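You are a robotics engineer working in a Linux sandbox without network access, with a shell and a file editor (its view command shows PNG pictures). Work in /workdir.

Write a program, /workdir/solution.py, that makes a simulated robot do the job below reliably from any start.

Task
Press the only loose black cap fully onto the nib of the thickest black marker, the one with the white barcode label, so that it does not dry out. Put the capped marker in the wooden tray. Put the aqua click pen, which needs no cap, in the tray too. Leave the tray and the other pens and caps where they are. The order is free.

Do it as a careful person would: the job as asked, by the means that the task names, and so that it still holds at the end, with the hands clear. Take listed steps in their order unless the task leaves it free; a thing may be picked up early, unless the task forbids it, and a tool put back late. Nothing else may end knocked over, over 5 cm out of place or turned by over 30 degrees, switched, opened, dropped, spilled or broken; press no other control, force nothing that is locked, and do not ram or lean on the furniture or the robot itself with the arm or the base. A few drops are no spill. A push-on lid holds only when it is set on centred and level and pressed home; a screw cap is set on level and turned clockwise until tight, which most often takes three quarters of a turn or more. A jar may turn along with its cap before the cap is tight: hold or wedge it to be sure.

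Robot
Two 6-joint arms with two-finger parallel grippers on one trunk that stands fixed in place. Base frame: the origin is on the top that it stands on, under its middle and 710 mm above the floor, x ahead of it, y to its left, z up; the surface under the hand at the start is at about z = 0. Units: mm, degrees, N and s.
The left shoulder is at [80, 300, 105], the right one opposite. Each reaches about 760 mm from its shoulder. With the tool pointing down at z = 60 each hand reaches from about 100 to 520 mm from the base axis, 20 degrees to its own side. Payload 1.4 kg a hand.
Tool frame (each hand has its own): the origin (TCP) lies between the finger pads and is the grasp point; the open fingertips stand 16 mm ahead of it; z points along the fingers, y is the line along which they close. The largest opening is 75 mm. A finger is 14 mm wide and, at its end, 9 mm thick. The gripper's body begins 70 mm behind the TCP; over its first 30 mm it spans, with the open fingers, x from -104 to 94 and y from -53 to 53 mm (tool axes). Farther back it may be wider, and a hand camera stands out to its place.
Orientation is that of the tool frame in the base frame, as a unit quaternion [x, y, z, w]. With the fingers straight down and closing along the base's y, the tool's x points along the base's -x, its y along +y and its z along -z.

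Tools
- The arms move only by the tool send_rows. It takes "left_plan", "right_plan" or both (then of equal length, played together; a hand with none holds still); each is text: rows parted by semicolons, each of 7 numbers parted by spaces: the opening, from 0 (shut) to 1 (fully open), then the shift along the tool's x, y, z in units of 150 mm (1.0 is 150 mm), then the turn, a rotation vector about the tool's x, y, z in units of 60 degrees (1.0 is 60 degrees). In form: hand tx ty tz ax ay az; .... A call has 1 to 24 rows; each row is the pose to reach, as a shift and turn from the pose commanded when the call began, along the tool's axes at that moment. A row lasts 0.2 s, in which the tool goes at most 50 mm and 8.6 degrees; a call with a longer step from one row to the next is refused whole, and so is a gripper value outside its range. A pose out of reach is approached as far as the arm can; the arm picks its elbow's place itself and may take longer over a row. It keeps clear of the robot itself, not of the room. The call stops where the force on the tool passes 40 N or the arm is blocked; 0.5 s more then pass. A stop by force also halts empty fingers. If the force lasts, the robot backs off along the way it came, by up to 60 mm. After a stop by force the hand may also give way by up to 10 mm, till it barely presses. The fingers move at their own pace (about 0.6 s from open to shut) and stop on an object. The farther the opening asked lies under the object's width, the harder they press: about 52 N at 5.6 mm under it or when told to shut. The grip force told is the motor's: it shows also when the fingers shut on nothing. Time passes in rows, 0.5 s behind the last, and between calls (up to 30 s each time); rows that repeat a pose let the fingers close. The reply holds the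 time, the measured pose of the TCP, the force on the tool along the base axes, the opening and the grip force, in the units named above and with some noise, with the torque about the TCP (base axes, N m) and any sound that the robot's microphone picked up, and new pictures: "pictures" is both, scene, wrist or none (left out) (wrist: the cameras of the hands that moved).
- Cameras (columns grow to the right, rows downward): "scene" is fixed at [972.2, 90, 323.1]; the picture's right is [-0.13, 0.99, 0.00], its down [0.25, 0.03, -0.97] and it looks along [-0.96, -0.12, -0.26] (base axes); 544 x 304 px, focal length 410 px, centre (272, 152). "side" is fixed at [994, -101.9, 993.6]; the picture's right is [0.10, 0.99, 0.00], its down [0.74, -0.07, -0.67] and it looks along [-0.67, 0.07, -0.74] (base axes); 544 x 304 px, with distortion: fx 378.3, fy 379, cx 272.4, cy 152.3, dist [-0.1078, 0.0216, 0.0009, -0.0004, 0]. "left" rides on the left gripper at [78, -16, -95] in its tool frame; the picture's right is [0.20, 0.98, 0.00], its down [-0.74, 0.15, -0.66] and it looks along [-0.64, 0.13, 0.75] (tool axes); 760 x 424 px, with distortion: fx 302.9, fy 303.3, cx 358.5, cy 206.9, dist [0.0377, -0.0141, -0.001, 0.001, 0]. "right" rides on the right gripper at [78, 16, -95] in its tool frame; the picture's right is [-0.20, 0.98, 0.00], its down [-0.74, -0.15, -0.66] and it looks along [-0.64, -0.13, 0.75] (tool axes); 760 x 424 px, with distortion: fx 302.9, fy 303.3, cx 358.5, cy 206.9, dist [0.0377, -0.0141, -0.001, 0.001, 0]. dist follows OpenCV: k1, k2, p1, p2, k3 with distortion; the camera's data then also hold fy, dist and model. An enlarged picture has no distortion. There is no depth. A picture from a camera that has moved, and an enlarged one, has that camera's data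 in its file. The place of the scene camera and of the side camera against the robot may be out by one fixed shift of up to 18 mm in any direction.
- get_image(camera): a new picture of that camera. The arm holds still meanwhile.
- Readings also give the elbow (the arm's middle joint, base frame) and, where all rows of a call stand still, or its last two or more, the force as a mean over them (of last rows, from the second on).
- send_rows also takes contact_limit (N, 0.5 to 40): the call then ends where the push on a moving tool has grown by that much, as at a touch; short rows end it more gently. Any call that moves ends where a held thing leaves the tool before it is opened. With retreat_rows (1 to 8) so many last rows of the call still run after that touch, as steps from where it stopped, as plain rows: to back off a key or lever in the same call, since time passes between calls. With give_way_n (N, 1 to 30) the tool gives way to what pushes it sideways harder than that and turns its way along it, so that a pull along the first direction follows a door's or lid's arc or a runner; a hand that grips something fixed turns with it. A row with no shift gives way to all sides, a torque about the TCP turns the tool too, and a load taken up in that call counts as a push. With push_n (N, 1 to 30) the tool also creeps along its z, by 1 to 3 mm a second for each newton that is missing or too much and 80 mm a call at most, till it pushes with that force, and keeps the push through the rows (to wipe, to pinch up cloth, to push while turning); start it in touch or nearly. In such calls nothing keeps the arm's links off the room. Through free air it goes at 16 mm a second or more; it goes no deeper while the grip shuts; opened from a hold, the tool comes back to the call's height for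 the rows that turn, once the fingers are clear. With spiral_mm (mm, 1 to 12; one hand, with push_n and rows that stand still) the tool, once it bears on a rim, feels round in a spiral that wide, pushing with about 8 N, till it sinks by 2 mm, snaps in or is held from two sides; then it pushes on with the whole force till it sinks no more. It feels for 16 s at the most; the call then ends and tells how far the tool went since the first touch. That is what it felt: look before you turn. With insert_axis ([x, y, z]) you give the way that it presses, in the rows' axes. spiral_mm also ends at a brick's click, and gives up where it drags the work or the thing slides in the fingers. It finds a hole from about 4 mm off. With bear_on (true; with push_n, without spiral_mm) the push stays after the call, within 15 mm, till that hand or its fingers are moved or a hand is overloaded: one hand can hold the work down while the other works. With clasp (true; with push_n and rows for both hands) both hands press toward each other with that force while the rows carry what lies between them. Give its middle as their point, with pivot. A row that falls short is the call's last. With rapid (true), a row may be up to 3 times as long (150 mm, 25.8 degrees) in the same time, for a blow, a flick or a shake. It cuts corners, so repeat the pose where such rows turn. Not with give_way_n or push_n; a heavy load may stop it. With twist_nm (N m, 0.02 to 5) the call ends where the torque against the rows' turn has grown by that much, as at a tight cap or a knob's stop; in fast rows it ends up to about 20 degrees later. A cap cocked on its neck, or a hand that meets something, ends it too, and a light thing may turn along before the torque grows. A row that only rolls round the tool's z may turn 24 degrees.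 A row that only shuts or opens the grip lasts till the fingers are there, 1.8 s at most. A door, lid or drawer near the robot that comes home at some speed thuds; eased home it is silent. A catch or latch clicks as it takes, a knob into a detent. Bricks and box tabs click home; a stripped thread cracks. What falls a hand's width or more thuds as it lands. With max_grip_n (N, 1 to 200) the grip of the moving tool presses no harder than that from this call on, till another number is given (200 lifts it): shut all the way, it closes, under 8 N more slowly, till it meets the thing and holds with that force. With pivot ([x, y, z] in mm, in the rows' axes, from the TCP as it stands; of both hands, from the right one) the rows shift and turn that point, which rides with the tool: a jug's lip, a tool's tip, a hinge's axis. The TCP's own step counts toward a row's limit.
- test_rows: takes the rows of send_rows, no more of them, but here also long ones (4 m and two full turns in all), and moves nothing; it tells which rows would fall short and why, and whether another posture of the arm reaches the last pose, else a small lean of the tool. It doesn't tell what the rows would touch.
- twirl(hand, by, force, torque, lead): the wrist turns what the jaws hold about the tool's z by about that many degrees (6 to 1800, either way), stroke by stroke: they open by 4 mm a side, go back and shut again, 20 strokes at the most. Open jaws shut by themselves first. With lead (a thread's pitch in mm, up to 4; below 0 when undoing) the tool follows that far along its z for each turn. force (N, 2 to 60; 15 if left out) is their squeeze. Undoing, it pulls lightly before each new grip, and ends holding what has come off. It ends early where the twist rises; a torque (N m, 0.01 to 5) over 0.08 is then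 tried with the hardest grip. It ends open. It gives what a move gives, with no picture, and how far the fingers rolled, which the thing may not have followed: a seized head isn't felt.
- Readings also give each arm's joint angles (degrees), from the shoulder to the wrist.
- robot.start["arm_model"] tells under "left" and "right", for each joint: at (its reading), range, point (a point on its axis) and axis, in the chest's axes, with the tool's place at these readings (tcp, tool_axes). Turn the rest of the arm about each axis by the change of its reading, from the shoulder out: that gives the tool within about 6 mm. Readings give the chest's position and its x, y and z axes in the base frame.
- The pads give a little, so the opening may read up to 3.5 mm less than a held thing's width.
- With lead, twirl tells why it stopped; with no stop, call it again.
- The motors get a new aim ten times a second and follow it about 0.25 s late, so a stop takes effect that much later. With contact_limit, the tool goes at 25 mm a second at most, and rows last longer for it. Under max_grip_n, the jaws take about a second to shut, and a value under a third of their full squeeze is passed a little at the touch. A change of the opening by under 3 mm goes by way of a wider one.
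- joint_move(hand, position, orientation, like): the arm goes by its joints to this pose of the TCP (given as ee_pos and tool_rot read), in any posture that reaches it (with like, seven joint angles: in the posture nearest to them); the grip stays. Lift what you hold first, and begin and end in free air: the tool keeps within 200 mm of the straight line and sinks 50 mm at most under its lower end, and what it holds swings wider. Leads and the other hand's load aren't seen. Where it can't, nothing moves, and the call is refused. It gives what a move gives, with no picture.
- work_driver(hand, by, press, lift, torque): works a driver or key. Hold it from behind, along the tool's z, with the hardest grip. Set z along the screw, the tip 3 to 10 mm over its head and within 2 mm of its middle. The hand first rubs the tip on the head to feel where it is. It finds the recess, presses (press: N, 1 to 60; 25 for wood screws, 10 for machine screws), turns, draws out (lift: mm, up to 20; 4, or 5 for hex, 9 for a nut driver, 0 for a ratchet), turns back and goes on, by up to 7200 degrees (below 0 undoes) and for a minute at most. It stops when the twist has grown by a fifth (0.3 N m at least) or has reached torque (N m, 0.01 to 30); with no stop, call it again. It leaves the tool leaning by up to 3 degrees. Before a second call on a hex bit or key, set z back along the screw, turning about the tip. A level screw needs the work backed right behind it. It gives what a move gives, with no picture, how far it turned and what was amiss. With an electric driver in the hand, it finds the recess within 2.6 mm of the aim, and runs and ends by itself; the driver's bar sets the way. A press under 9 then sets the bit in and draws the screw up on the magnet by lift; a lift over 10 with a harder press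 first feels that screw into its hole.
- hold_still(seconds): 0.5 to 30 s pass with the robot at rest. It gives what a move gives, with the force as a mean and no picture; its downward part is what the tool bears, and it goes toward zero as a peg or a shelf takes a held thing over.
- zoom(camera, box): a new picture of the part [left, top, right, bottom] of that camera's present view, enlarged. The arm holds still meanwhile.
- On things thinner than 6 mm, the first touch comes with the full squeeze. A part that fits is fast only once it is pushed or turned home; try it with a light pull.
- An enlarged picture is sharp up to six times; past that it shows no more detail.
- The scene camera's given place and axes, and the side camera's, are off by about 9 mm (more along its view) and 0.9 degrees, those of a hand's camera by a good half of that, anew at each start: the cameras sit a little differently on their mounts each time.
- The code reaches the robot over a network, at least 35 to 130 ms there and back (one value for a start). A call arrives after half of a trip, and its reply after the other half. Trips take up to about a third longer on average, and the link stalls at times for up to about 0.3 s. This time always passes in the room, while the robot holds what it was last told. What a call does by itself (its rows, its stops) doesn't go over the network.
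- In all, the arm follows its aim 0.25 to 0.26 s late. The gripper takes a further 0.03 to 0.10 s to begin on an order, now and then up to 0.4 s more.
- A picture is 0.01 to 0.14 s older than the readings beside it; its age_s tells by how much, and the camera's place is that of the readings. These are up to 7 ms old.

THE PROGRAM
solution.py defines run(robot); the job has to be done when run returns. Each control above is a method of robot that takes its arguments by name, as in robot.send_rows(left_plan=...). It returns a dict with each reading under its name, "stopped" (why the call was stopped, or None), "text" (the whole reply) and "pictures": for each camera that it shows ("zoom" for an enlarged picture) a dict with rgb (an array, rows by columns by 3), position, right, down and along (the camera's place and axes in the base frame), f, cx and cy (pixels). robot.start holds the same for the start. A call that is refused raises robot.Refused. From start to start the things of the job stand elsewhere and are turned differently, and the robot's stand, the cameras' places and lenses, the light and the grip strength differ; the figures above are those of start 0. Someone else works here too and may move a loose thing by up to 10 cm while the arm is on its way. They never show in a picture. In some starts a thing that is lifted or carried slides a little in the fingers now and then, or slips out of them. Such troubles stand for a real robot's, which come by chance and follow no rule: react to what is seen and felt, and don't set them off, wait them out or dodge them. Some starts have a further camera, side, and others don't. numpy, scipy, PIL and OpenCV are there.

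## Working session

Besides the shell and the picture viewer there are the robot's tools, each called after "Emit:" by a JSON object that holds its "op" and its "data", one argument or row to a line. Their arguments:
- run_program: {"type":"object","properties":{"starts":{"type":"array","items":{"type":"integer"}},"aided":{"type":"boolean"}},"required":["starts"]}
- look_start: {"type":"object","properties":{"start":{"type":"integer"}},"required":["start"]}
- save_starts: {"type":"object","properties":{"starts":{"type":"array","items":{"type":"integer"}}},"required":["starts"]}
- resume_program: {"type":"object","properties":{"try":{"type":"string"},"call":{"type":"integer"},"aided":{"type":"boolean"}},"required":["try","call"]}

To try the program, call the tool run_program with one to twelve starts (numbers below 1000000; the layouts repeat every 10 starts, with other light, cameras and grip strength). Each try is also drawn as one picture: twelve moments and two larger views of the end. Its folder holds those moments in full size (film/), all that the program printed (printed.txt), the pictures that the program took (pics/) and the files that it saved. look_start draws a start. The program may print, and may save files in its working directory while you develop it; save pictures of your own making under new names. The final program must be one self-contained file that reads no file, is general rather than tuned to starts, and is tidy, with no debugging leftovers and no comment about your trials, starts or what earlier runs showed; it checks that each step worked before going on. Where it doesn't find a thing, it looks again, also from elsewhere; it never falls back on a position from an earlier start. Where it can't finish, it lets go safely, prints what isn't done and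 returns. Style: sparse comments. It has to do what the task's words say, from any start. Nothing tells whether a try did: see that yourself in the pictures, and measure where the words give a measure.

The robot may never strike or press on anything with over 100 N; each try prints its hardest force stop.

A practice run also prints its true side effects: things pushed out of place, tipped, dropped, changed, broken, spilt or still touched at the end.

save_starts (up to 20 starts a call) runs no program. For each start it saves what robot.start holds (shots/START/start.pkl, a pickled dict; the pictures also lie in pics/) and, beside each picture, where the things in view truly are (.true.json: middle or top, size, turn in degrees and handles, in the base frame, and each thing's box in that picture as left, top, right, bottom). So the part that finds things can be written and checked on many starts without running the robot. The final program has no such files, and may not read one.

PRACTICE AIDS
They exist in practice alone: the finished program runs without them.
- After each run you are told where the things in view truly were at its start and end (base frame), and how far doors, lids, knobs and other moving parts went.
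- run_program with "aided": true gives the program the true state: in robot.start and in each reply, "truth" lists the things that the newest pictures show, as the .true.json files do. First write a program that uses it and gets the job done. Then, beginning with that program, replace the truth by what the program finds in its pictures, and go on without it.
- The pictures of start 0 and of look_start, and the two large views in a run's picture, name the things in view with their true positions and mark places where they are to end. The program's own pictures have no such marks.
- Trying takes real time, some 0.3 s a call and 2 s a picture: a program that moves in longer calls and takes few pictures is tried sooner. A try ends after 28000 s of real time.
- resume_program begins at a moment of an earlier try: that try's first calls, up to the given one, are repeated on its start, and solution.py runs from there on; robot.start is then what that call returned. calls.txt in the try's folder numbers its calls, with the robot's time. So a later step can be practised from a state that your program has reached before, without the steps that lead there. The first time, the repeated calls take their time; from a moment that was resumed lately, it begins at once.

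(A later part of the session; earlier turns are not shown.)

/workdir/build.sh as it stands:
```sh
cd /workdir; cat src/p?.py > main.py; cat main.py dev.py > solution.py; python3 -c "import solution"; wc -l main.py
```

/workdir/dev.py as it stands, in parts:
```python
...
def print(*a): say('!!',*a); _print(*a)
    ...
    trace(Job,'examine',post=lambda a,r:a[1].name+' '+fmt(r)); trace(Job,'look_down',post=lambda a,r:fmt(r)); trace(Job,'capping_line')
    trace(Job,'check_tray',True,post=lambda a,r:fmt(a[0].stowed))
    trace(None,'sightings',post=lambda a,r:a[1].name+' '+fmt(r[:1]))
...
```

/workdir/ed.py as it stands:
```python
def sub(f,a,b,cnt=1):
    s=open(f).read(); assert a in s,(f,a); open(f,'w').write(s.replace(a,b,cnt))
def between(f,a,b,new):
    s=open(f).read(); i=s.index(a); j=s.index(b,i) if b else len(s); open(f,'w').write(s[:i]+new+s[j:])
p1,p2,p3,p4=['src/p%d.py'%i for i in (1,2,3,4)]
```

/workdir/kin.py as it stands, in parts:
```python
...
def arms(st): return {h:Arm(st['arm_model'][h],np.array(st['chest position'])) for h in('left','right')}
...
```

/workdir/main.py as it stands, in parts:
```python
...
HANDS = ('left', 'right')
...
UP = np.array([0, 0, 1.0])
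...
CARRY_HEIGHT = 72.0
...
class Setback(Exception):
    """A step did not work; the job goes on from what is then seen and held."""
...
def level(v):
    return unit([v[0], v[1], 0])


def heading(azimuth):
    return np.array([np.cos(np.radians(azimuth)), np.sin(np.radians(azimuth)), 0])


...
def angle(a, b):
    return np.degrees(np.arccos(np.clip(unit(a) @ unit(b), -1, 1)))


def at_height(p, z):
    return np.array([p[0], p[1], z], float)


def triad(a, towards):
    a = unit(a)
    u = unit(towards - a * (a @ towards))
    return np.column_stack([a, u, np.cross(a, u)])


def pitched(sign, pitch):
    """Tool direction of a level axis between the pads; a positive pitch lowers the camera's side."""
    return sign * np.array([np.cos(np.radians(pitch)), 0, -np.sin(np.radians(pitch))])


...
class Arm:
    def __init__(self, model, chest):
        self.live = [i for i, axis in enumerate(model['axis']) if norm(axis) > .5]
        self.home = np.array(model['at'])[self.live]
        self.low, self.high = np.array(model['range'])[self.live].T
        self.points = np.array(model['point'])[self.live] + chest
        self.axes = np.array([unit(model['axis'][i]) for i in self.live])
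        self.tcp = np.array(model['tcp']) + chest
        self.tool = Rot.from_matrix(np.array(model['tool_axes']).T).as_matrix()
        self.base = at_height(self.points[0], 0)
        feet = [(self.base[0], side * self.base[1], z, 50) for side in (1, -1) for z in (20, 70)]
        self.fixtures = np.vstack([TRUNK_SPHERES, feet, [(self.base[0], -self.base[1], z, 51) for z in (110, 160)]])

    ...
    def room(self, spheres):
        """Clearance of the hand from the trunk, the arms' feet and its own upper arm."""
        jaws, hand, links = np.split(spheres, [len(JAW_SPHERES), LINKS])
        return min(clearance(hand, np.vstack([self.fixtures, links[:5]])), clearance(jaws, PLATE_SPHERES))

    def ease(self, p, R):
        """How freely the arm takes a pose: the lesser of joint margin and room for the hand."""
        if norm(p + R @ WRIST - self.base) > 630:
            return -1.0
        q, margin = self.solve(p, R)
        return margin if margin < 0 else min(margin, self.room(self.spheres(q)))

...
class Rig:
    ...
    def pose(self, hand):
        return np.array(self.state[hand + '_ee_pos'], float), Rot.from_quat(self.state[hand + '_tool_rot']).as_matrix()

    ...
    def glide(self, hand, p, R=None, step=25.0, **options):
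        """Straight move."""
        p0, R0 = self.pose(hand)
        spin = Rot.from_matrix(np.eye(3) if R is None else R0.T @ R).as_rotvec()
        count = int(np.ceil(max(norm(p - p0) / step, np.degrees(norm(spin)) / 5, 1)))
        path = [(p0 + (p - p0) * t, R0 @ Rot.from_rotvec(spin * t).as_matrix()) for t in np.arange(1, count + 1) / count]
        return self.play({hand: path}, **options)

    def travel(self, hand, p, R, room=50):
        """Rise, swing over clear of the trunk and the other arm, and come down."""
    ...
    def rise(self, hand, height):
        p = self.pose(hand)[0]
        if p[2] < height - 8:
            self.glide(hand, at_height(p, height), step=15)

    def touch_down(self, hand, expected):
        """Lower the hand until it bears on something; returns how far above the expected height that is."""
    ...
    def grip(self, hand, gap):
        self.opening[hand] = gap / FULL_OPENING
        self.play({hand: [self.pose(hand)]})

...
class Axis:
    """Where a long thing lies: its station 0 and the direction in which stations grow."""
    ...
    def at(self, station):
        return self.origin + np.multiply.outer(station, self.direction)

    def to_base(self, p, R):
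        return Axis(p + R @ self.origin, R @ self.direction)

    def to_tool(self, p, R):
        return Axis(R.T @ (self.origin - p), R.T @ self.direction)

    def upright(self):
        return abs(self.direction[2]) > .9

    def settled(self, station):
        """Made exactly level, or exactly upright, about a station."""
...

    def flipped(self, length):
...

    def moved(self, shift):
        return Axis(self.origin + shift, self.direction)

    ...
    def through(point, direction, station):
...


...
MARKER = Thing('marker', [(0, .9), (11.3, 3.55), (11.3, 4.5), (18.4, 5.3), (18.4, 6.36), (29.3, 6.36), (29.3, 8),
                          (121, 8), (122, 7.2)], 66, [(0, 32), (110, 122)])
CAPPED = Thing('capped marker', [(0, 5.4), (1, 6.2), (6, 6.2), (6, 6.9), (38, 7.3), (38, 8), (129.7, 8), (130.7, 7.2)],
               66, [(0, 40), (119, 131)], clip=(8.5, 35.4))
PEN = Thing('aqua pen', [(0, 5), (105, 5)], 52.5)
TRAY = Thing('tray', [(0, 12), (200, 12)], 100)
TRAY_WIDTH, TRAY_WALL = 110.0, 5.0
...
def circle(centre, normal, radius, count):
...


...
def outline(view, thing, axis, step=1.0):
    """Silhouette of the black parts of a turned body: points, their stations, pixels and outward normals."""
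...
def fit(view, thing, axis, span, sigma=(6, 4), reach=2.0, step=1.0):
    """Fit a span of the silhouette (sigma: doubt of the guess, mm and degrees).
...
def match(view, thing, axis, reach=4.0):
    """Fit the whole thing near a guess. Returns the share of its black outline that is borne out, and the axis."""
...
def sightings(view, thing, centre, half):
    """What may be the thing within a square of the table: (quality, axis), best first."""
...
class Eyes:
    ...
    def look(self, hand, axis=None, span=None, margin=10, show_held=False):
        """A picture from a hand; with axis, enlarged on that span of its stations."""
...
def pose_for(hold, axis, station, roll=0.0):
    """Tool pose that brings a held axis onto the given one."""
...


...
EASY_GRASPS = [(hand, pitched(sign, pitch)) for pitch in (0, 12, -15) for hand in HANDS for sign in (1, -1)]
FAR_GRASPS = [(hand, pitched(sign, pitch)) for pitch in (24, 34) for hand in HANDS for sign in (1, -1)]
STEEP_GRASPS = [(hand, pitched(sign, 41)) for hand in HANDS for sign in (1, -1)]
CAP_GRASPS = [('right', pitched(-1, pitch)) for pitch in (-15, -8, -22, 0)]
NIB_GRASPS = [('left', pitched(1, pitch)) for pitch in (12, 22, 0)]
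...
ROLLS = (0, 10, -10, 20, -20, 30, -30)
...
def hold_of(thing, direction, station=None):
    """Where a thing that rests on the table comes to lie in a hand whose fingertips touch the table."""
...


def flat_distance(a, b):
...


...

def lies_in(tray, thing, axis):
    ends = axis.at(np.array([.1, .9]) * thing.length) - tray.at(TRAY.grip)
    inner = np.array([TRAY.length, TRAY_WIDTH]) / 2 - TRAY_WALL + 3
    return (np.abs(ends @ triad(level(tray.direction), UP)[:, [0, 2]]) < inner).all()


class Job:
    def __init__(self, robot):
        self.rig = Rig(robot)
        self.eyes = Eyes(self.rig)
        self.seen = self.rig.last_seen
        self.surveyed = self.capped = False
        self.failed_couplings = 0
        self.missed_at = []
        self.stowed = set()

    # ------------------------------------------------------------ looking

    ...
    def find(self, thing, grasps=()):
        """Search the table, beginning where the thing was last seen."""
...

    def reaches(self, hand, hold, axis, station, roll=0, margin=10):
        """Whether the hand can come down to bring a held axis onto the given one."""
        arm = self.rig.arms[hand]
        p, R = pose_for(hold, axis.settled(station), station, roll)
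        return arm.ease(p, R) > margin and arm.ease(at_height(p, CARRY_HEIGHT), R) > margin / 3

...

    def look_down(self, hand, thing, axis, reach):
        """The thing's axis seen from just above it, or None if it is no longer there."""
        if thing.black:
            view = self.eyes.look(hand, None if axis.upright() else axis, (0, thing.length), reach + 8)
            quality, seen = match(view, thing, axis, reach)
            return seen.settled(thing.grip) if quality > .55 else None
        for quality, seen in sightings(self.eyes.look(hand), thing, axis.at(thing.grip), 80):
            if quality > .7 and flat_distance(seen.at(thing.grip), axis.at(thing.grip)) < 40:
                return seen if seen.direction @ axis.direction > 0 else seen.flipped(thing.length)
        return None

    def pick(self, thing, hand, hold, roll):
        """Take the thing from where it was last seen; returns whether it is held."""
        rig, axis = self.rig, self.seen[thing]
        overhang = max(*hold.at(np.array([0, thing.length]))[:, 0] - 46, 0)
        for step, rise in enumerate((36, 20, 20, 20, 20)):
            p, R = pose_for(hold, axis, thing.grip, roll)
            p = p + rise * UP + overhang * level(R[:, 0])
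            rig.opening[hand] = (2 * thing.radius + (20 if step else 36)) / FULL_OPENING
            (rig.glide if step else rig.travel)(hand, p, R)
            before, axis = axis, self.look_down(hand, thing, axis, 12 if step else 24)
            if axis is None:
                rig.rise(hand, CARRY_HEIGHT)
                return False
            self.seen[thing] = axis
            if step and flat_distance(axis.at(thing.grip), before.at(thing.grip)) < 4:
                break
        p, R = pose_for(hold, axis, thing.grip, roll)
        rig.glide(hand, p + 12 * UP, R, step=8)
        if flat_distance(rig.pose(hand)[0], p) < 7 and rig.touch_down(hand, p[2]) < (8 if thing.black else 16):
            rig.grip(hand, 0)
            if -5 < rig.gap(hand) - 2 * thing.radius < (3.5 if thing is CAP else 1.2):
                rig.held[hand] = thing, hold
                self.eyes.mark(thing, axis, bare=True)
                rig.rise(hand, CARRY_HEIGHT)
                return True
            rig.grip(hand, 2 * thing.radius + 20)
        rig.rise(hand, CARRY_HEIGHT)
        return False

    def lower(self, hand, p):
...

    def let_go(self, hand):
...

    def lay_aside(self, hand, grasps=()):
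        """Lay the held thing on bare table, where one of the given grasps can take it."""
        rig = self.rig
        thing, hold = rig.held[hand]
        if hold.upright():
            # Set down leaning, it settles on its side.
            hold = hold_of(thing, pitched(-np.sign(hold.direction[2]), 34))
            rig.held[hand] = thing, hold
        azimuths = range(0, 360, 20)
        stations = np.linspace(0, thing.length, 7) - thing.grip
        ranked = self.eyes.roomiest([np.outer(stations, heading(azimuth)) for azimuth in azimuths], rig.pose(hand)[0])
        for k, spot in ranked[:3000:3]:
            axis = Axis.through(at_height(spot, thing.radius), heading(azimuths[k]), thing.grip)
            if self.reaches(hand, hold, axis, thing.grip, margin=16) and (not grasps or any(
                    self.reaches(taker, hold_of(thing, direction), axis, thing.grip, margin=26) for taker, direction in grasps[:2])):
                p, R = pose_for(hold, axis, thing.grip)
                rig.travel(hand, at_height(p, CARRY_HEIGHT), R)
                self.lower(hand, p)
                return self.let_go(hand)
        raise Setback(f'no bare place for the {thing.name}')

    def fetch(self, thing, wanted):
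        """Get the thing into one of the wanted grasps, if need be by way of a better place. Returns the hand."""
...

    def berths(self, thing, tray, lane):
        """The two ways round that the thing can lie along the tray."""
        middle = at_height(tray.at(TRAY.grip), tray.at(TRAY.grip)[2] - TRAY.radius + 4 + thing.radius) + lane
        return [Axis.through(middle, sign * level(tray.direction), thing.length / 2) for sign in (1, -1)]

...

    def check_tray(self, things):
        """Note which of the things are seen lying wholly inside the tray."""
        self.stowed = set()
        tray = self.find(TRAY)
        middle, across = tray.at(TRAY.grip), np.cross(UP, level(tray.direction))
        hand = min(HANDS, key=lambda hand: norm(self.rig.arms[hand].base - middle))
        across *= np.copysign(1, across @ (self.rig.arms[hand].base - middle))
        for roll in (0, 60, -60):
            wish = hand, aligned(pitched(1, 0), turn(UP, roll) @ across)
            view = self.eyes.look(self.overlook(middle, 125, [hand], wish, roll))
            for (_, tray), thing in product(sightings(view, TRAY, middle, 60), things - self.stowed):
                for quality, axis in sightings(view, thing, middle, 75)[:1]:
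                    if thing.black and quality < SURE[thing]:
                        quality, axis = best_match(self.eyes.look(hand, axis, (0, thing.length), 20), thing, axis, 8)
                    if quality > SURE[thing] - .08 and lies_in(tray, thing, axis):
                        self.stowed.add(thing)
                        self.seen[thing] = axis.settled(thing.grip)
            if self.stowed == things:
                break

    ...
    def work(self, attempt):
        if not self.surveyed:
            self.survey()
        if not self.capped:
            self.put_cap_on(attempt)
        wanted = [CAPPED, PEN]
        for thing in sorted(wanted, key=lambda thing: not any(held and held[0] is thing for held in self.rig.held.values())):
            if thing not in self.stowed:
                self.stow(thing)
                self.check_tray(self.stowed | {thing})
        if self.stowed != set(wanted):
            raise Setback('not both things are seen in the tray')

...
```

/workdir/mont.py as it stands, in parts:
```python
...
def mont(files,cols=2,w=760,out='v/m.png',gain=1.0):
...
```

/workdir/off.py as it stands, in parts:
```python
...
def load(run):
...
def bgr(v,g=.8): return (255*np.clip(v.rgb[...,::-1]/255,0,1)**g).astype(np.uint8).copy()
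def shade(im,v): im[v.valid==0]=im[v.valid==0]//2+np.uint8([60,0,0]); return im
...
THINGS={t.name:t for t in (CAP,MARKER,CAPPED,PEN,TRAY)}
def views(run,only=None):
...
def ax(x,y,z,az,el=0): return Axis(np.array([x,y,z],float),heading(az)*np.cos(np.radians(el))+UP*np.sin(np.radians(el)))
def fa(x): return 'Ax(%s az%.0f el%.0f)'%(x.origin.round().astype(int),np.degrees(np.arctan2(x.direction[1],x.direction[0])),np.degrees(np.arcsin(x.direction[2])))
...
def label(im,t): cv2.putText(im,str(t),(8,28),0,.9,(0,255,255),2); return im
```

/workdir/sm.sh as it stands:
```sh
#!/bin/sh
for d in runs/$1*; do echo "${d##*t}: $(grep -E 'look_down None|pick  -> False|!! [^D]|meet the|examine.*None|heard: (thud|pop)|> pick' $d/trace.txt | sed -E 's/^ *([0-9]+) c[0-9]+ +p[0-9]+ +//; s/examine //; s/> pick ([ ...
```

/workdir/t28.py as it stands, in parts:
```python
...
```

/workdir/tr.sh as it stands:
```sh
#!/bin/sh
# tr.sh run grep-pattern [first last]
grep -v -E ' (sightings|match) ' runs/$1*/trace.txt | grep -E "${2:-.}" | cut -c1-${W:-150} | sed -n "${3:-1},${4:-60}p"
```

```bash
cd /workdir && python3 - <<'E'
from ed import *
sub(p1,"[(self.base[0], -self.base[1], z, 51) for z in (110, 160)]","[(self.base[0], -self.base[1], z, 60) for z in (110, 160)]")
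between(p4,"    def reaches(self, hand","    def look_down(",'''    def freedom(self, hand, hold, axis, station, roll=0):
        """How freely the hand can come down to bring a held axis onto the given one."""
        arm = self.rig.arms[hand]
        p, R = pose_for(hold, axis.settled(station), station, roll)
        low = arm.ease(p, R)
        return low if low < 0 else min(low, 3 * arm.ease(at_height(p, CARRY_HEIGHT), R))

    def ways_to_take(self, thing, axis, wanted):
        """Yields (hand, hold, roll): the wanted grasps, the easy ones of a free hand, then any that has room."""
        spare = sorted(EASY_GRASPS + FAR_GRASPS, key=lambda grasp: bool(self.rig.held[grasp[0]]))
        tiers = [(wanted, [0], 10), (wanted, [0], 7), (spare, [0], 14)]
        if axis.upright():
            tiers = [([(hand, -UP * np.sign(axis.direction[2])) for hand in HANDS], (0, 40, -40, 80, -80), 10)]
        for grasps, rolls, margin in tiers:
            for roll, (hand, direction) in product(rolls, grasps):
                if self.freedom(hand, hold_of(thing, direction), axis, thing.grip, roll) > margin:
                    yield hand, hold_of(thing, direction), roll
        stations = [s for s in (thing.grip, 36, thing.length - 30, 24, thing.length - 16) if 15 < s < thing.length - 15]
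        ranked = []
        for roll, station, (hand, direction) in product(ROLLS[:5], stations * (not axis.upright()), spare):
            hold = hold_of(thing, direction, station)
            freedom = self.freedom(hand, hold, axis, thing.grip, roll)
            if freedom > 0:
                awkward = .2 * abs(roll) + .05 * abs(station - thing.grip) + 8 * abs(direction[2])
                ranked.append((awkward - min(freedom, 20), (hand, hold, roll)))
        yield from (way for _, way in sorted(ranked, key=lambda entry: entry[0]))

''')
sub(p4,"""STEEP_GRASPS = [(hand, pitched(sign, 41)) for hand in HANDS for sign in (1, -1)]
""","")
sub(p4,"""        if flat_distance(rig.pose(hand)[0], p) < 7 and rig.touch_down(hand, p[2]) < (8 if thing.black else 16):
            rig.grip(hand, 0)
""","""        lower_finger = (thing.radius + 12) * abs(R[2, 1])
        if flat_distance(rig.pose(hand)[0], p) < 7 and rig.touch_down(hand, p[2] + lower_finger) < (8 if thing.black else 16):
            if lower_finger > 2:
                rig.grip(hand, 2 * thing.radius + 5)
                rig.touch_down(hand, rig.pose(hand)[0][2])
            rig.grip(hand, 0)
""")
sub(p4,"""            if self.reaches(hand, hold, axis, thing.grip, margin=16) and (not grasps or any(
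                    self.reaches(taker, hold_of(thing, direction), axis, thing.grip, margin=26) for taker, direction in grasps[:2])):
""","""            if self.freedom(hand, hold, axis, thing.grip) > 16 and (not grasps or any(
                    self.freedom(taker, hold_of(thing, direction), axis, thing.grip) > 26 for taker, direction in grasps[:2])):
""")
between(p4,"    def berths(self","    def check_tray(",'''    def berths(self, thing, tray):
        """(cost, axis, roll) for laying the thing along the tray; a free lane and an upright hand come first."""
        along = level(tray.direction)
        across = np.cross(UP, along)
        middle = tray.at(TRAY.grip) + (4 + thing.radius - TRAY.radius) * UP
        taken = [offset @ across for other, offset in self.stowed.items() if other is not thing]
        options = []
        for lane, shift, sign, roll in product((18, -18, 0), (0, 16, -16), (1, -1), ROLLS):
            crowding = sum(max(30 - abs(lane - other), 0) for other in taken)
            cost = 1.5 * crowding + 8 * (lane == 0) + .3 * abs(shift) + .5 * abs(roll)
            options.append((cost, Axis.through(middle + lane * across + shift * along, sign * along, thing.length / 2), roll))
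        return sorted(options, key=lambda option: option[0])

    def berth_for(self, hand, hold, thing, tray, margin, limit=np.inf):
        return next(((berth, roll) for cost, berth, roll in self.berths(thing, tray)
                     if cost <= limit and self.freedom(hand, hold, berth, thing.grip, roll) > margin), None)

    def stow(self, thing):
        rig = self.rig
        tray = self.find(TRAY)
        least = self.berths(thing, tray)[0][0]
        for choice, margin, cost in ((EASY_GRASPS, 14, 0), (EASY_GRASPS, 10, 16), (FAR_GRASPS, 10, 16), (EASY_GRASPS + FAR_GRASPS, 5, 99)):
            grasps = [(hand, direction) for hand, direction in choice
                      if self.berth_for(hand, hold_of(thing, direction), thing, tray, margin, least + cost)]
            if grasps:
                break
        else:
            raise Setback('the tray is out of reach')
        hand = next((hand for hand in HANDS if rig.held[hand]), None)
        if hand and not self.berth_for(hand, rig.held[hand][1], thing, tray, margin, least + cost):
            self.lay_aside(hand, grasps)
            hand = None
        if not hand and lies_in(tray, thing, self.find(thing, grasps)):
            return
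        self.lay_in_tray(hand or self.fetch(thing, grasps), tray, margin)

    def lay_in_tray(self, hand, tray, margin):
        """Come down in stages, each time with a fresh look at the tray."""
        rig = self.rig
        (thing, hold), low, berth = rig.held[hand], False, None
        for _ in range(7):
            if berth is None:
                berth, roll = self.berth_for(hand, hold, thing, tray, margin) or self.berth_for(hand, hold, thing, tray, 2) or (None, 0)
                if berth is None:
                    raise Setback('the tray has moved out of reach')
            p, R = pose_for(hold, berth, thing.grip, roll)
            if low:
                rig.glide(hand, at_height(p, rig.pose(hand)[0][2]), R, step=15)
                rig.glide(hand, p + 32 * UP, step=15)
            else:
                # Shifted towards the camera's side, so that one end of the tray shows.
                above = [at_height(p, CARRY_HEIGHT + 6) + shift * level(R[:, 0]) for shift in (60, 40, 0)]
                rig.travel(hand, next((p for p in above if rig.arms[hand].ease(p, R) > 10), above[-1]), R)
            found = sightings(self.eyes.look(hand), TRAY, tray.at(TRAY.grip), 120)
            if not found or found[0][0] < .6:
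                rig.rise(hand, CARRY_HEIGHT)
                raise Setback('the tray is not where it was')
            before, tray = tray, found[0][1].along(tray.direction, TRAY.length)
            self.seen[TRAY] = tray
            still = flat_distance(tray.at(TRAY.grip), before.at(TRAY.grip)) < 14 and angle(tray.direction, before.direction) < 8
            berth = berth.to_tool(*tray_frame(before)).to_base(*tray_frame(tray))
            if low and still:
                p = pose_for(hold, berth, thing.grip, roll)[0]
                rig.glide(hand, p + 32 * UP)
                if flat_distance(rig.pose(hand)[0], p) < 10 and self.lower(hand, p) < 13:
                    return self.let_go(hand)
                still = False
            low = still
            if not still:
                berth = None
        raise Setback(f'the {thing.name} could not be laid in the tray')

''')
sub(p4,"""def lies_in(tray, thing, axis):
    ends = axis.at(np.array([.1, .9]) * thing.length) - tray.at(TRAY.grip)
    inner = np.array([TRAY.length, TRAY_WIDTH]) / 2 - TRAY_WALL + 3
    return (np.abs(ends @ triad(level(tray.direction), UP)[:, [0, 2]]) < inner).all()
""","""def tray_frame(tray):
    along = level(tray.direction)
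    return tray.at(TRAY.grip), np.column_stack([along, np.cross(UP, along), UP])


def lies_in(tray, thing, axis):
    ends = axis.to_tool(*tray_frame(tray)).at(np.array([.1, .9]) * thing.length)
    return (np.abs(ends[:, :2]) < np.array([TRAY.length, TRAY_WIDTH]) / 2 - TRAY_WALL + 3).all()
""")
sub(p2,"""    def moved(self, shift):""","""    def along(self, direction, length):
        \"\"\"Flipped, if need be, to point about in that direction.\"\"\"
        return self if self.direction @ direction > 0 else self.flipped(length)

    def moved(self, shift):""")
sub(p4,"return seen if seen.direction @ axis.direction > 0 else seen.flipped(thing.length)","return seen.along(axis.direction, thing.length)")
sub(p4,"        self.stowed = set()\n\n    # ---","        self.stowed = {}  # each with its offset from the tray's middle\n\n    # ---")
sub(p4,"        self.stowed = set()\n        tray = self.find(TRAY)","        self.stowed = {}\n        tray = self.find(TRAY)")
sub(p4,"things - self.stowed):","things - set(self.stowed)):")
sub(p4,"self.stowed.add(thing)","self.stowed[thing] = axis.at(thing.length / 2) - tray.at(TRAY.grip)")
sub(p4,"if self.stowed == things:","if things <= set(self.stowed):")
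sub(p4,"self.check_tray(self.stowed | {thing})","self.check_tray({thing, *self.stowed})")
sub(p4,"if self.stowed != set(wanted):","if len(self.stowed) < len(wanted):")
E
sed -i 's/fmt(a\[0\].stowed)/fmt(list(a[0].stowed.items()))/' dev.py
sh build.sh; python3 t28.py "[(149,313),(171,252),(130,200),(110,180),(135,250),(120,225),(150,280),(100,210),(90,120),(60,169),(140,300)]"
cat > t39.py <<'E'
from off import *
L,model=load('017_start33'); 
class R: start={**L[0]['state'],'arm_model':model}
job=Job(R)
for (x,y,az) in eval(sys.argv[1]):
    tray=Axis.through(np.array([x,y,12.]),heading(az),100); out=[]; job.stowed={}; t=time.time()
    for thing in (CAPPED,PEN):
        least=job.berths(thing,tray)[0][0]
        for k,(choice,margin,cost) in enumerate(((EASY_GRASPS, 14, 0), (EASY_GRASPS, 10, 16), (FAR_GRASPS, 10, 16), (EASY_GRASPS + FAR_GRASPS, 5, 99))):
            g=[(h,d) for h,d in choice if job.berth_for(h,hold_of(thing,d),thing,tray,margin,least+cost)]
            if g: break
        if not g: out.append('none'); continue
        h,d=g[0]; b,roll=job.berth_for(h,hold_of(thing,d),thing,tray,margin)
        off=b.at(thing.length/2)-tray.at(100); job.stowed[thing]=off
        out.append('tier%d n%d %s p%.0f r%d %s'%(k,len(g),h[0],np.degrees(np.arcsin(-d[2]*np.sign(d[0]))),roll,(off@tray_frame(tray)[1])[:2].round()))
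    print(x,y,az,out,round(time.time()-t))
E
python3 t39.py "[(183,-265,-70),(160,-290,112),(150,-250,99),(165,-240,136),(125,-200,99),(200,-280,-123),(528,-146,-10),(500,-100,-156),(490,-208,14),(400,-50,0),(220,-214,99)]"
```

```text
1548 main.pyTraceback (most recent call last):
  File "/workdir/t28.py", line 2, in <module>
    L,model=load('017_start33');
            ~~~~^^^^^^^^^^^^^^^
  File "/workdir/off.py", line 7, in load
    L,model=pickle.load(open(glob.glob('runs/'+run+'*')[0]+'/log.pkl','rb'))
                        ~~~~^^^^^^^^^^^^^^^^^^^^^^^^^^^^^^^^^^^^^^^^^^^^^^^
FileNotFoundError: [Errno 2] No such file or directory: 'runs/017_start33/log.pkl'
Traceback (most recent call last):
  File "/workdir/t39.py", line 2, in <module>
    L,model=load('017_start33');
            ~~~~^^^^^^^^^^^^^^^
  File "/workdir/off.py", line 7, in load
    L,model=pickle.load(open(glob.glob('runs/'+run+'*')[0]+'/log.pkl','rb'))
                        ~~~~^^^^^^^^^^^^^^^^^^^^^^^^^^^^^^^^^^^^^^^^^^^^^^^
FileNotFoundError: [Errno 2] No such file or directory: 'runs/017_start33/log.pkl'
```

```bash
cd /workdir && sed -i "s/load('017_start33')/load('028_start44')/" t28.py t39.py; python3 t28.py "[(149,313),(171,252),(130,200),(110,180),(135,250),(120,225),(150,280),(100,210),(90,120),(60,169),(140,300)]"; python3 t39.py "[(183,-265,-70),(160,-290,112),(150,-250,99),(165,-240,136),(125,-200,99),(200,-280,-123),(528,-146,-10),(500,-100,-156),(490,-208,14),(400,-50,0),(220,-214,99)]"
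```

```text
149 313 ['l s106 p0-1 r20 e8', 'l s92 p-15-1 r20 e7', 'l s106 p-15-1 r20 e7', 'l s92 p0-1 r20 e2'] 1.7
171 252 ['l s36 p0+1 r10 e20', 'l s24 p0+1 r10 e22', 'l s66 p0+1 r20 e19', 'l s36 p0+1 r20 e25'] 2.3
130 200 ['l s36 p0+1 r20 e20', 'l s36 p-15+1 r10 e21', 'l s24 p0+1 r20 e29', 'l s24 p-15+1 r10 e26'] 2.7
110 180 ['l s36 p-15+1 r10 e20', 'l s24 p0+1 r20 e24', 'l s24 p-15+1 r10 e26', 'l s36 p0+1 r20 e18'] 2.5
135 250 ['l s24 p0+1 r20 e0', 'l s24 p-15+1 r20 e1'] 1.9
120 225 ['l s24 p-15+1 r10 e7', 'l s24 p0+1 r20 e4', 'l s24 p-15+1 r20 e5'] 2.3
150 280 ['l s24 p0+1 r20 e9', 'l s36 p-15+1 r20 e8', 'l s24 p-15+1 r20 e8', 'l s36 p0+1 r20 e3'] 1.8
100 210 ['l s24 p-15+1 r20 e10', 'l s24 p-15+1 r10 e3', 'l s24 p0+1 r20 e2'] 2.4
90 120 ['r s66 p24-1 r0 e19', 'r s24 p12-1 r0 e28', 'r s36 p12-1 r0 e19', 'r s66 p24-1 r0 e19'] 2.6
60 169 ['r s24 p24-1 r20 e16', 'r s24 p24-1 r10 e10', 'r s24 p12-1 r0 e5', 'r s36 p24-1 r10 e8'] 3.0
140 300 [] 1.9
183 -265 -70 ['tier0 n2 r p-15 r0 [-0. 18.]', 'tier1 n4 r p0 r20 [ 16. -18.]'] 2
160 -290 112 ['tier1 n6 r p0 r20 [ -0. -18.]', 'tier3 n14 r p0 r30 [-16.  18.]'] 12
150 -250 99 ['tier1 n6 r p0 r-10 [ 16. -18.]', 'tier3 n14 r p0 r-20 [16.  0.]'] 14
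165 -240 136 ['tier0 n2 r p-15 r0 [  0. -18.]', 'tier1 n6 r p0 r20 [-16.  18.]'] 2
125 -200 99 ['tier1 n6 r p0 r-10 [ 16. -18.]', 'tier3 n16 r p0 r-20 [16.  0.]'] 18
200 -280 -123 ['tier0 n6 r p0 r0 [-0. 18.]', 'tier1 n6 r p0 r-10 [  0. -18.]'] 1
528 -146 -10 ['tier0 n2 r p12 r0 [ -0. -18.]', 'tier1 n4 r p0 r-20 [-16.  18.]'] 2
500 -100 -156 ['tier0 n2 r p12 r0 [-0. 18.]', 'tier0 n2 r p12 r0 [  0. -18.]'] 1
490 -208 14 ['tier0 n2 r p12 r0 [ 0. 18.]', 'tier0 n2 r p12 r0 [ -0. -18.]'] 0
400 -50 0 ['tier0 n6 r p0 r0 [  0. -18.]', 'tier0 n4 l p12 r0 [ 0. 18.]'] 0
220 -214 99 ['tier0 n6 r p0 r0 [-0. 18.]', 'tier0 n6 r p0 r0 [  0. -18.]'] 0
```

Emit:
{"op": "run_program", "data": {
  "starts": [42,49,51]
}}

```text
start 42: the program ran to its end; ended at 306 s after 205 calls; force stops 0; side effects: none; picture: runs/030_start42/film.png
truly, at the start (base frame, mm): thick black marker middle [180.0, 169.0, 8.0], turned -180.0 degrees; wooden pen tray middle [260.0, -250.0, 12.0], turned -73.0 degrees; aqua click pen middle [460.0, 64.0, 5.0], turned -160.0 degrees; black brush pen middle [373.0, 284.0, 5.0], turned -98.0 degrees; black double marker middle [367.0, 272.0, 5.0], turned -99.0 degrees; pen holder middle [477.0, 376.0, 51.0], turned -83.0 degrees; peach gel pen middle [346.0, 265.0, 5.0], turned -99.0 degrees; black sign pen middle [357.0, 239.0, 5.0], turned -99.0 degrees; grey twin-tip pen middle [337.0, 256.0, 4.0], turned -100.0 degrees; olive gel pen middle [333.0, 329.0, 4.0], turned -94.0 degrees; long double marker cap middle [302.0, 283.0, 6.0], turned 81.0 degrees; grey rollerball pen middle [334.0, 365.0, 5.0], turned -92.0 degrees; phone stand middle [452.0, -423.0, 37.0], turned -114.0 degrees; white gel pen cap middle [340.0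, 156.0, 4.0], turned -90.0 degrees; frosted gel pen middle [300.0, 181.0, 4.0], turned -97.0 degrees; charcoal pencil guard middle [369.0, 143.0, 4.0], turned -88.0 degrees
truly, at the end (base frame, mm): thick black marker middle [238.0, -250.0, 14.0], turned -163.0 degrees; wooden pen tray middle [257.0, -251.0, 12.0], turned -73.0 degrees; aqua click pen middle [273.0, -245.0, 10.0], turned 17.0 degrees; pen button middle [289.0, -298.0, 9.0], slid to -0.0 (shut 0.0, open 5.0); thick marker cap middle [252.0, -297.0, 14.0], turned 17.0 degrees; long double marker cap middle [302.0, 283.0, 6.0], turned 81.0 degrees; grey twin-tip pen middle [337.0, 256.0, 4.0], turned -100.0 degrees; peach gel pen middle [346.0, 265.0, 5.0], turned -99.0 degrees; black sign pen middle [357.0, 239.0, 5.0], turned -99.0 degrees; black double marker middle [367.0, 272.0, 5.0], turned -99.0 degrees; olive gel pen middle [333.0, 329.0, 4.0], turned -94.0 degrees; black brush pen middle [373.0, 284.0, 5.0], turned -98.0 degrees; frosted gel pen middle [300.0, 181.0, 4.0], turned -97.0 degrees; grey rollerball pen middle [334.0, 365.0, 5.0], turned -92.0 degrees; white gel pen middle [286.0, 156.0, 4.0], turned -90.0 degrees; white gel pen cap middle [340.0, 156.0, 4.0], turned -90.0 degrees
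truly, parts that move: broad pen nib turns from 0 (shut) to 2 (open) degrees: 0 at the start, 0 to 0 on the way, 0 at the end; pen button slides from 0 (shut) to 5 (open) mm: -0 at the start, -0 to -0 on the way, -0 at the end; pen tip slides from 0 (shut) to 4 (open) mm: 0 at the start, 0 to 0 on the way, 0 at the end
Done: the capped marker and the aqua pen lie in the tray.

start 49: the program ran to its end; ended at 302 s after 195 calls; force stops 0; side effects: none; picture: runs/030_start49/film.png
truly, at the start (base frame, mm): thick black marker middle [180.0, 169.0, 8.0], turned -180.0 degrees; wooden pen tray middle [428.0, -146.0, 12.0], turned -10.0 degrees; aqua click pen middle [460.0, 64.0, 5.0], turned -160.0 degrees; black brush pen middle [373.0, 284.0, 5.0], turned -98.0 degrees; black double marker middle [367.0, 272.0, 5.0], turned -99.0 degrees; pen holder middle [477.0, 376.0, 51.0], turned -83.0 degrees; peach gel pen middle [346.0, 265.0, 5.0], turned -99.0 degrees; black sign pen middle [357.0, 239.0, 5.0], turned -99.0 degrees; grey twin-tip pen middle [337.0, 256.0, 4.0], turned -100.0 degrees; olive gel pen middle [333.0, 329.0, 4.0], turned -94.0 degrees; long double marker cap middle [302.0, 283.0, 6.0], turned 81.0 degrees; grey rollerball pen middle [334.0, 365.0, 5.0], turned -92.0 degrees; phone stand middle [452.0, -423.0, 37.0], turned -114.0 degrees; frosted gel pen middle [300.0, 181.0, 4.0], turned -97.0 degrees; long red twin marker cap middle [362.0, 134.0, 5.0], turned -88.0 degrees; long grey twin marker cap middle [363.0, 127.0, 12.0], turned -88.0 degrees
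truly, at the end (base frame, mm): thick black marker middle [431.0, -164.0, 14.0], turned 78.0 degrees; wooden pen tray middle [428.0, -146.0, 12.0], turned -10.0 degrees; aqua click pen middle [429.0, -128.0, 11.0], turned 79.0 degrees; long double marker cap middle [302.0, 283.0, 6.0], turned 81.0 degrees; grey twin-tip pen middle [337.0, 256.0, 4.0], turned -100.0 degrees; peach gel pen middle [346.0, 265.0, 5.0], turned -99.0 degrees; black sign pen middle [357.0, 239.0, 5.0], turned -99.0 degrees; black double marker middle [367.0, 272.0, 5.0], turned -99.0 degrees; olive gel pen middle [333.0, 329.0, 4.0], turned -94.0 degrees; black brush pen middle [373.0, 284.0, 5.0], turned -98.0 degrees; frosted gel pen middle [300.0, 181.0, 4.0], turned -97.0 degrees; grey rollerball pen middle [334.0, 365.0, 5.0], turned -92.0 degrees; white gel pen middle [286.0, 156.0, 4.0], turned -90.0 degrees; black charcoal pencil middle [308.0, 141.0, 4.0], turned -88.0 degrees; thick marker cap middle [383.0, -155.0, 14.0], turned -102.0 degrees; grey twin marker middle [324.0, 126.0, 11.0], turned -88.0 degrees
truly, parts that move: broad pen nib turns from 0 (shut) to 2 (open) degrees: 0 at the start, 0 to 0 on the way, 0 at the end; pen button slides from 0 (shut) to 5 (open) mm: -0 at the start, -0 to -0 on the way, -0 at the end; pen tip slides from 0 (shut) to 4 (open) mm: 0 at the start, 0 to 0 on the way, 0 at the end
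Done: the capped marker and the aqua pen lie in the tray.

start 51: the program ran to its end; ended at 341 s after 217 calls; force stops 0; side effects: none; picture: runs/030_start51/film.png
truly, at the start (base frame, mm): thick black marker middle [180.0, 219.0, 8.0], turned -180.0 degrees; wooden pen tray middle [239.0, -195.0, 12.0], turned 136.0 degrees; aqua click pen middle [460.0, 114.0, 5.0], turned -160.0 degrees; black double marker middle [367.0, 322.0, 5.0], turned -99.0 degrees; black brush pen middle [373.0, 334.0, 5.0], turned -98.0 degrees; black sign pen middle [357.0, 289.0, 5.0], turned -99.0 degrees; peach gel pen middle [346.0, 315.0, 5.0], turned -99.0 degrees; phone stand middle [452.0, -373.0, 37.0], turned -114.0 degrees; grey twin-tip pen middle [337.0, 306.0, 4.0], turned -100.0 degrees; long double marker cap middle [302.0, 333.0, 6.0], turned 81.0 degrees; white gel pen cap middle [340.0, 206.0, 4.0], turned -90.0 degrees; charcoal pencil guard middle [369.0, 193.0, 4.0], turned -88.0 degrees; olive gel pen middle [333.0, 379.0, 4.0], turned -94.0 degrees; long grey twin marker cap middle [363.0, 177.0, 12.0], turned -88.0 degrees; long red twin marker cap middle [362.0, 184.0, 5.0], turned -88.0 degrees; pen holder middle [477.0, 426.0, 51.0], turned -83.0 degrees
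truly, at the end (base frame, mm): thick black marker middle [228.0, -206.0, 14.0], turned -134.0 degrees; wooden pen tray middle [245.0, -188.0, 12.0], turned 137.0 degrees; aqua click pen middle [246.0, -177.0, 9.0], turned -134.0 degrees; thick marker cap middle [263.0, -240.0, 14.0], turned -134.0 degrees; frosted gel pen middle [300.0, 231.0, 4.0], turned -97.0 degrees; pen button middle [287.0, -215.0, 10.0], slid to -0.0 (shut 0.0, open 5.0); grey twin-tip pen middle [337.0, 306.0, 4.0], turned -100.0 degrees; black sign pen middle [357.0, 289.0, 5.0], turned -99.0 degrees; long double marker cap middle [302.0, 333.0, 6.0], turned 81.0 degrees; white gel pen middle [286.0, 206.0, 4.0], turned -90.0 degrees; peach gel pen middle [346.0, 315.0, 5.0], turned -99.0 degrees; black charcoal pencil middle [308.0, 191.0, 4.0], turned -88.0 degrees; white gel pen cap middle [340.0, 206.0, 4.0], turned -90.0 degrees; grey twin marker middle [324.0, 176.0, 11.0], turned -88.0 degrees; black double marker middle [367.0, 322.0, 5.0], turned -99.0 degrees; short grey twin marker cap middle [260.0, 174.0, 11.0], turned 92.0 degrees
truly, parts that move: broad pen nib turns from 0 (shut) to 2 (open) degrees: 0 at the start, 0 to 0 on the way, 0 at the end; pen button slides from 0 (shut) to 5 (open) mm: -0 at the start, -0 to -0 on the way, -0 at the end; pen tip slides from 0 (shut) to 4 (open) mm: 0 at the start, 0 to 0 on the way, 0 at the end
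Setback: the nib missed the cap
Done: the capped marker and the aqua pen lie in the tray.
```

```bash
cd /workdir && ./sm.sh 030; W=130 ./tr.sh 030_start51 'see_|drive|!!|capping_line|grip|TEXT' 1 40
```

```text
42: marker:l;cap:r;capped:r;aqua:l;aqua:r;
49: marker:l;cap:r;capped:r;aqua:l;aqua:r;
51: marker:l;cap:r;!! the nib missed the cap;capped:r;aqua:l;aqua:r;
   73 c42  p12    grip left 0 gap 14.9 f 51
   94 c57  p16    grip right 0 gap 15.0 f 51
   96 c58  p16   capping_line 0 -> [Ax([260 -15  72] az160 el0) 61]
  119 c67  p17   see_cap True Ax([21 -1 10] az-179 el-11)
  122 c70  p18   see_cap True Ax([21 -1 11] az-180 el-11)
  122 c70  p18   see_nib True depth -11.3 off [-4.7  9.5 24. ] ang 6.5
  127 c73  p19   see_cap True Ax([21 -1 11] az-180 el-11)
  127 c73  p19   see_nib True depth -16.2 off [ 0.2  1.5 -1.2] ang 1.1
  128 c75  p20   see_cap True Ax([24  1  5] az-179 el-10)
  128 c75  p20   see_nib True depth -4.5 off [-0.8 -2.7  4.5] ang 1.9
  130 c77  p21   see_cap True Ax([24  1  5] az-179 el-11)
  130 c77  p21   see_nib True depth -1.0 off [-0.3 -0.2  1.7] ang 1.0
  131 c79  p22   see_cap True Ax([24  1  5] az-179 el-11)
  131 c79  p22   see_nib True depth -1.6 off [ 0.   0.4 -0.2] ang 1.0
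  134 c80  p22   drive to 21 F0.0: depth 8.0 off [ 0.3 -0.1 -1.7] ang 4.6 Fm 6.9 -4.9 gaps 14.9 15.0
  135 c81  p22   drive to 21 F2.0: depth 8.7 off [ 0.4 -0.7 -2.1] ang 4.7 Fm 3.3 -6.6 gaps 14.9 15.0
  139 c83  p22  !! Setback: the nib missed the cap
  139 c83  p22   capping_line 1 -> [Ax([ 275 -105   72] az150 el0) 69]
  147 c89  p23   see_cap True Ax([24  1  5] az-179 el-11)
  150 c92  p24   see_cap True Ax([24  1  5] az-179 el-11)
  150 c92  p24   see_nib True depth -13.5 off [-3.8  5.1 19.8] ang 9.9
  152 c94  p25   see_cap True Ax([24  1  5] az-179 el-11)
  152 c94  p25   see_nib True depth -16.0 off [ 0.1 -0.2 -0.4] ang 2.4
  154 c96  p26   see_cap True Ax([24  1  5] az-179 el-11)
  154 c96  p26   see_nib True depth -5.2 off [ 0.3  0.4 -1.6] ang 0.5
  155 c98  p27   see_cap True Ax([24  1  5] az-179 el-11)
  155 c98  p27   see_nib True depth -2.4 off [-0.2 -0.8  1.1] ang 0.5
  156 c100 p28   see_cap True Ax([24  1  5] az-179 el-11)
  156 c100 p28   see_nib True depth -1.7 off [-0.1 -0.2  0.5] ang 1.2
  159 c101 p28   drive to 21 F0.0: depth 19.3 off [-0.4 -0.3  1.8] ang 0.9 Fm 3.4 -1.5 gaps 14.9 15.0
  160 c102 p28   drive to 21 F2.0: depth 22.5 off [-0.4 -0.2  2. ] ang 0.7 Fm 5.1 -3.4 gaps 14.9 15.0
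  164 c103 p28   drive to 21 F2.0: depth 30.0 off [-0.7 -1.4  3.8] ang 2.2 Fm 2.1 -1.8 gaps 14.9 15.0
  166 c104 p28   drive to 31 F2.0: depth 32.6 off [-0.8  0.6  4.2] ang 0.8 Fm 8.3 -2.4 gaps 14.9 15.0
  167 c105 p28   drive to 31 F4.0: depth 33.7 off [-0.9  0.7  4.5] ang 0.5 Fm 8.0 -5.4 gaps 14.9 15.0
  168 c106 p28   drive to 31 F6.0: depth 35.2 off [-0.9  1.   4.6] ang 0.5 Fm 10.2 -5.7 gaps 14.9 15.0
  169 c107 p28   drive to 31 F8.0: depth 37.8 off [-1.1  2.   5.1] ang 0.6 Fm 7.3 -6.9 gaps 14.9 15.0
  169 c108 p28    TEXT ['heard: snap']
  170 c108 p28   drive to 31 F10.0: depth 38.3 off [-1.2  1.6  5.9] ang 1.1 Fm 5.0 -6.4 gaps 14.9 15.0
  172 c109 p28   drive to 29 F0.0: depth 31.0 off [-0.8  0.   4.2] ang 1.2 Fm -2.4 -1.5 gaps 14.9 15.0
  173 c110 p28   drive to 29 F-3.0: depth 28.5 off [-0.8 -0.5  4. ] ang 0.7 Fm -3.7 -0.8 gaps 14.9 15.0
```

Emit:
{"op": "resume_program", "data": {
  "try": "runs/028_start49",
  "call": 32
}}

```text
start 49: the program ran to its end; ended at 546 s after 276 calls; force stops 0; side effects: none; picture: runs/031_start49/film.png
truly, at the start (base frame, mm): thick black marker middle [180.0, 169.0, 8.0], turned -180.0 degrees; wooden pen tray middle [428.0, -146.0, 12.0], turned -10.0 degrees; aqua click pen middle [460.0, 64.0, 5.0], turned -160.0 degrees; black brush pen middle [373.0, 284.0, 5.0], turned -98.0 degrees; black double marker middle [367.0, 272.0, 5.0], turned -99.0 degrees; pen holder middle [477.0, 376.0, 51.0], turned -83.0 degrees; peach gel pen middle [346.0, 265.0, 5.0], turned -99.0 degrees; black sign pen middle [357.0, 239.0, 5.0], turned -99.0 degrees; grey twin-tip pen middle [337.0, 256.0, 4.0], turned -100.0 degrees; olive gel pen middle [333.0, 329.0, 4.0], turned -94.0 degrees;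 long double marker cap middle [302.0, 283.0, 6.0], turned 81.0 degrees; grey rollerball pen middle [334.0, 365.0, 5.0], turned -92.0 degrees; phone stand middle [452.0, -423.0, 37.0], turned -114.0 degrees; frosted gel pen middle [300.0, 181.0, 4.0], turned -97.0 degrees; long red twin marker cap middle [362.0, 134.0, 5.0], turned -88.0 degrees; long grey twin marker cap middle [363.0, 127.0, 12.0], turned -88.0 degrees
truly, at the end (base frame, mm): thick black marker middle [431.0, -166.0, 14.0], turned 78.0 degrees; wooden pen tray middle [428.0, -146.0, 12.0], turned -10.0 degrees; aqua click pen middle [426.0, -128.0, 11.0], turned 79.0 degrees; long double marker cap middle [302.0, 283.0, 6.0], turned 81.0 degrees; grey twin-tip pen middle [337.0, 256.0, 4.0], turned -100.0 degrees; peach gel pen middle [346.0, 265.0, 5.0], turned -99.0 degrees; black sign pen middle [357.0, 239.0, 5.0], turned -99.0 degrees; black double marker middle [367.0, 272.0, 5.0], turned -99.0 degrees; olive gel pen middle [333.0, 329.0, 4.0], turned -94.0 degrees; black brush pen middle [373.0, 284.0, 5.0], turned -98.0 degrees; frosted gel pen middle [300.0, 181.0, 4.0], turned -97.0 degrees; grey rollerball pen middle [334.0, 365.0, 5.0], turned -92.0 degrees; white gel pen middle [286.0, 156.0, 4.0], turned -90.0 degrees; black charcoal pencil middle [308.0, 141.0, 4.0], turned -88.0 degrees; thick marker cap middle [383.0, -156.0, 14.0], turned -102.0 degrees; grey twin marker middle [324.0, 126.0, 11.0], turned -88.0 degrees
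truly, parts that move: broad pen nib turns from 0 (shut) to 2 (open) degrees: 0 at the start, 0 to 0 on the way, 0 at the end; pen button slides from 0 (shut) to 5 (open) mm: -0 at the start, -0 to -0 on the way, -0 at the end; pen tip slides from 0 (shut) to 4 (open) mm: 0 at the start, 0 to 0 on the way, 0 at the end
Done: the capped marker and the aqua pen lie in the tray.
```

```bash
cd /workdir && ./sm.sh 031; grep -E 'sightings marker|examine|pick|look_down|touch_down|grip|TEXT|match' runs/031*/trace.txt | cut -c1-120 | head -50
```

```text
49: marker None;marker None;marker None;marker None;marker:l;MEET;MEET;marker:l;cap:r;capped:r;aqua:l;aqua:r;
   68 c6   p1    sightings marker [[0.48 Ax([419 215   8] az165 el0)]]
   74 c8   p2    sightings marker [[0.75 Ax([113 140  17] az72 el-5)]]
   81 c11  p3    sightings marker [[0.39 Ax([368 115   8] az-180 el0)]]
   90 c16  p4    sightings marker [[0.44 Ax([363 -38   8] az90 el0)]]
   95 c18  p5    sightings marker [[0.33 Ax([199 -71   8] az70 el0)]]
  101 c21  p6    sightings marker [[0.73 Ax([ 98 -73  12] az8 el-2)]]
  112 c26  p7      sightings marker [[0.90 Ax([113 142  15] az72 el-4)]]
  112 c27  p8      match [0.65 Ax([113 141  15] az72 el-4)]
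  112 c27  p8      match [0.27 Ax([154 257   6] az-111 el1)]
  116 c29  p9      sightings marker [[0.88 Ax([113 142  15] az72 el-4)]]
  116 c30  p10     match [0.67 Ax([113 142  16] az72 el-5)]
  116 c30  p10     match [0.28 Ax([160 255  -5] az-111 el0)]
  116 c30  p10    examine marker None
  126 c34  p11    sightings marker [[0.95 Ax([109 149  19] az80 el-0)]]
  138 c38  p12     sightings marker [[0.87 Ax([113 141  13] az73 el-3)]]
  138 c39  p13     match [0.69 Ax([112 140  15] az73 el-3)]
  138 c39  p13     match [0.24 Ax([144 259  16] az-105 el4)]
  142 c41  p14     sightings marker [[0.90 Ax([114 142  13] az73 el-3)]]
  142 c42  p15     match [0.65 Ax([113 141  14] az73 el-3)]
  142 c42  p15     match [0.28 Ax([154 257   7] az-110 el-2)]
  142 c42  p15    examine marker None
  146 c44  p16     sightings marker [[0.81 Ax([114 142  12] az73 el-3)]]
  154 c46  p17     sightings marker [[0.87 Ax([114 142  12] az73 el-3)]]
  154 c47  p18     match [0.63 Ax([113 143  16] az72 el-5)]
  154 c47  p18     match [0.23 Ax([140 260  14] az-101 el3)]
  159 c49  p19     sightings marker [[0.90 Ax([112 143  15] az72 el-4)]]
  159 c50  p20     match [0.68 Ax([112 143  17] az72 el-5)]
  159 c50  p20     match [0.28 Ax([159 256  -4] az-111 el-0)]
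  159 c50  p20    examine marker None
  168 c54  p21    sightings marker [[0.93 Ax([111 150  18] az80 el-0)]]
  178 c58  p22     sightings marker [[0.78 Ax([113 141  13] az73 el-3)]]
  178 c59  p23     match [0.65 Ax([112 140  15] az73 el-3)]
  178 c59  p23     match [0.26 Ax([140 259  14] az-103 el7)]
  182 c61  p24     sightings marker [[0.88 Ax([114 142  13] az73 el-4)]]
  182 c62  p25     match [0.67 Ax([113 141  15] az73 el-3)]
  182 c62  p25     match [0.27 Ax([139 260  15] az-102 el6)]
  182 c62  p25    examine marker None
  190 c66  p26    sightings marker [[0.43 Ax([360 120   8] az-180 el0)]]
  202 c70  p27    sightings marker [[1.00 Ax([110 157  17] az80 el2)]]
  214 c74  p28     sightings marker [[0.99 Ax([114 145  14] az74 el1)]]
  214 c75  p29     match [0.89 Ax([113 145  17] az74 el0)]
  214 c75  p29     match [0.34 Ax([153 263   7] az-111 el-1)]
  214 c75  p29    examine marker Ax([113 145  17] az74 el0)
  214 c75  p29   > pick marker left Ax([-23   0   2] az0 el15) 0
  228 c79  p29     TEXT ["left hand out of reach, approached as far as the arm can: row 3 (row 3: the arm would meet the
  229 c80  p30     match [0.90 Ax([108 144  11] az73 el-4)]
  229 c80  p30    look_down Ax([108 143   7] az73 el0)
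  229 c81  p30     TEXT ["left hand out of reach, approached as far as the arm can: row 1 (row 1: the arm would meet the
  231 c82  p31     match [0.91 Ax([108 144  12] az73 el-5)]
  231 c82  p31    look_down Ax([108 143   6] az73 el0)
```

```bash
cd /workdir && cat > t40.py <<'E'
from off import *
run=sys.argv[1]; ims=[]
items=eval(sys.argv[2]); V=views(run,only=[k for k,_ in items])
for k,a in items:
    v=V[k-1]; im=shade(bgr(v,.5),v); th=THINGS[sys.argv[3]] if len(sys.argv)>3 else MARKER
    if a:
        q,b=match(v,th,ax(*a),8); X,S,uv,N=outline(v,th,b); _,S2,good=fit(v,th,b,(0,th.length),(10,4))
        for u,g in zip(uv,good): cv2.circle(im,tuple(np.round(u).astype(int)),1,(0,255,0) if g else (0,0,255),-1)
        print(k,round(q,2),fa(b),im.shape)
    ims.append(label(im,k))
mont(ims,2,760)
E
python3 t40.py 031 "[(7,(113,142,15,72,-4)),(8,(113,142,15,72,-4)),(10,(113,142,15,72,-4)),(29,(113,145,17,74))]"
```

```text
7 0.92 Ax([111 143  18] az72 el-6) (424, 760, 3)
8 0.65 Ax([113 141  15] az72 el-4) (422, 760, 3)
10 0.64 Ax([113 143  16] az72 el-5) (422, 760, 3)
29 0.96 Ax([113 145  18] az74 el-0) (422, 760, 3)
```

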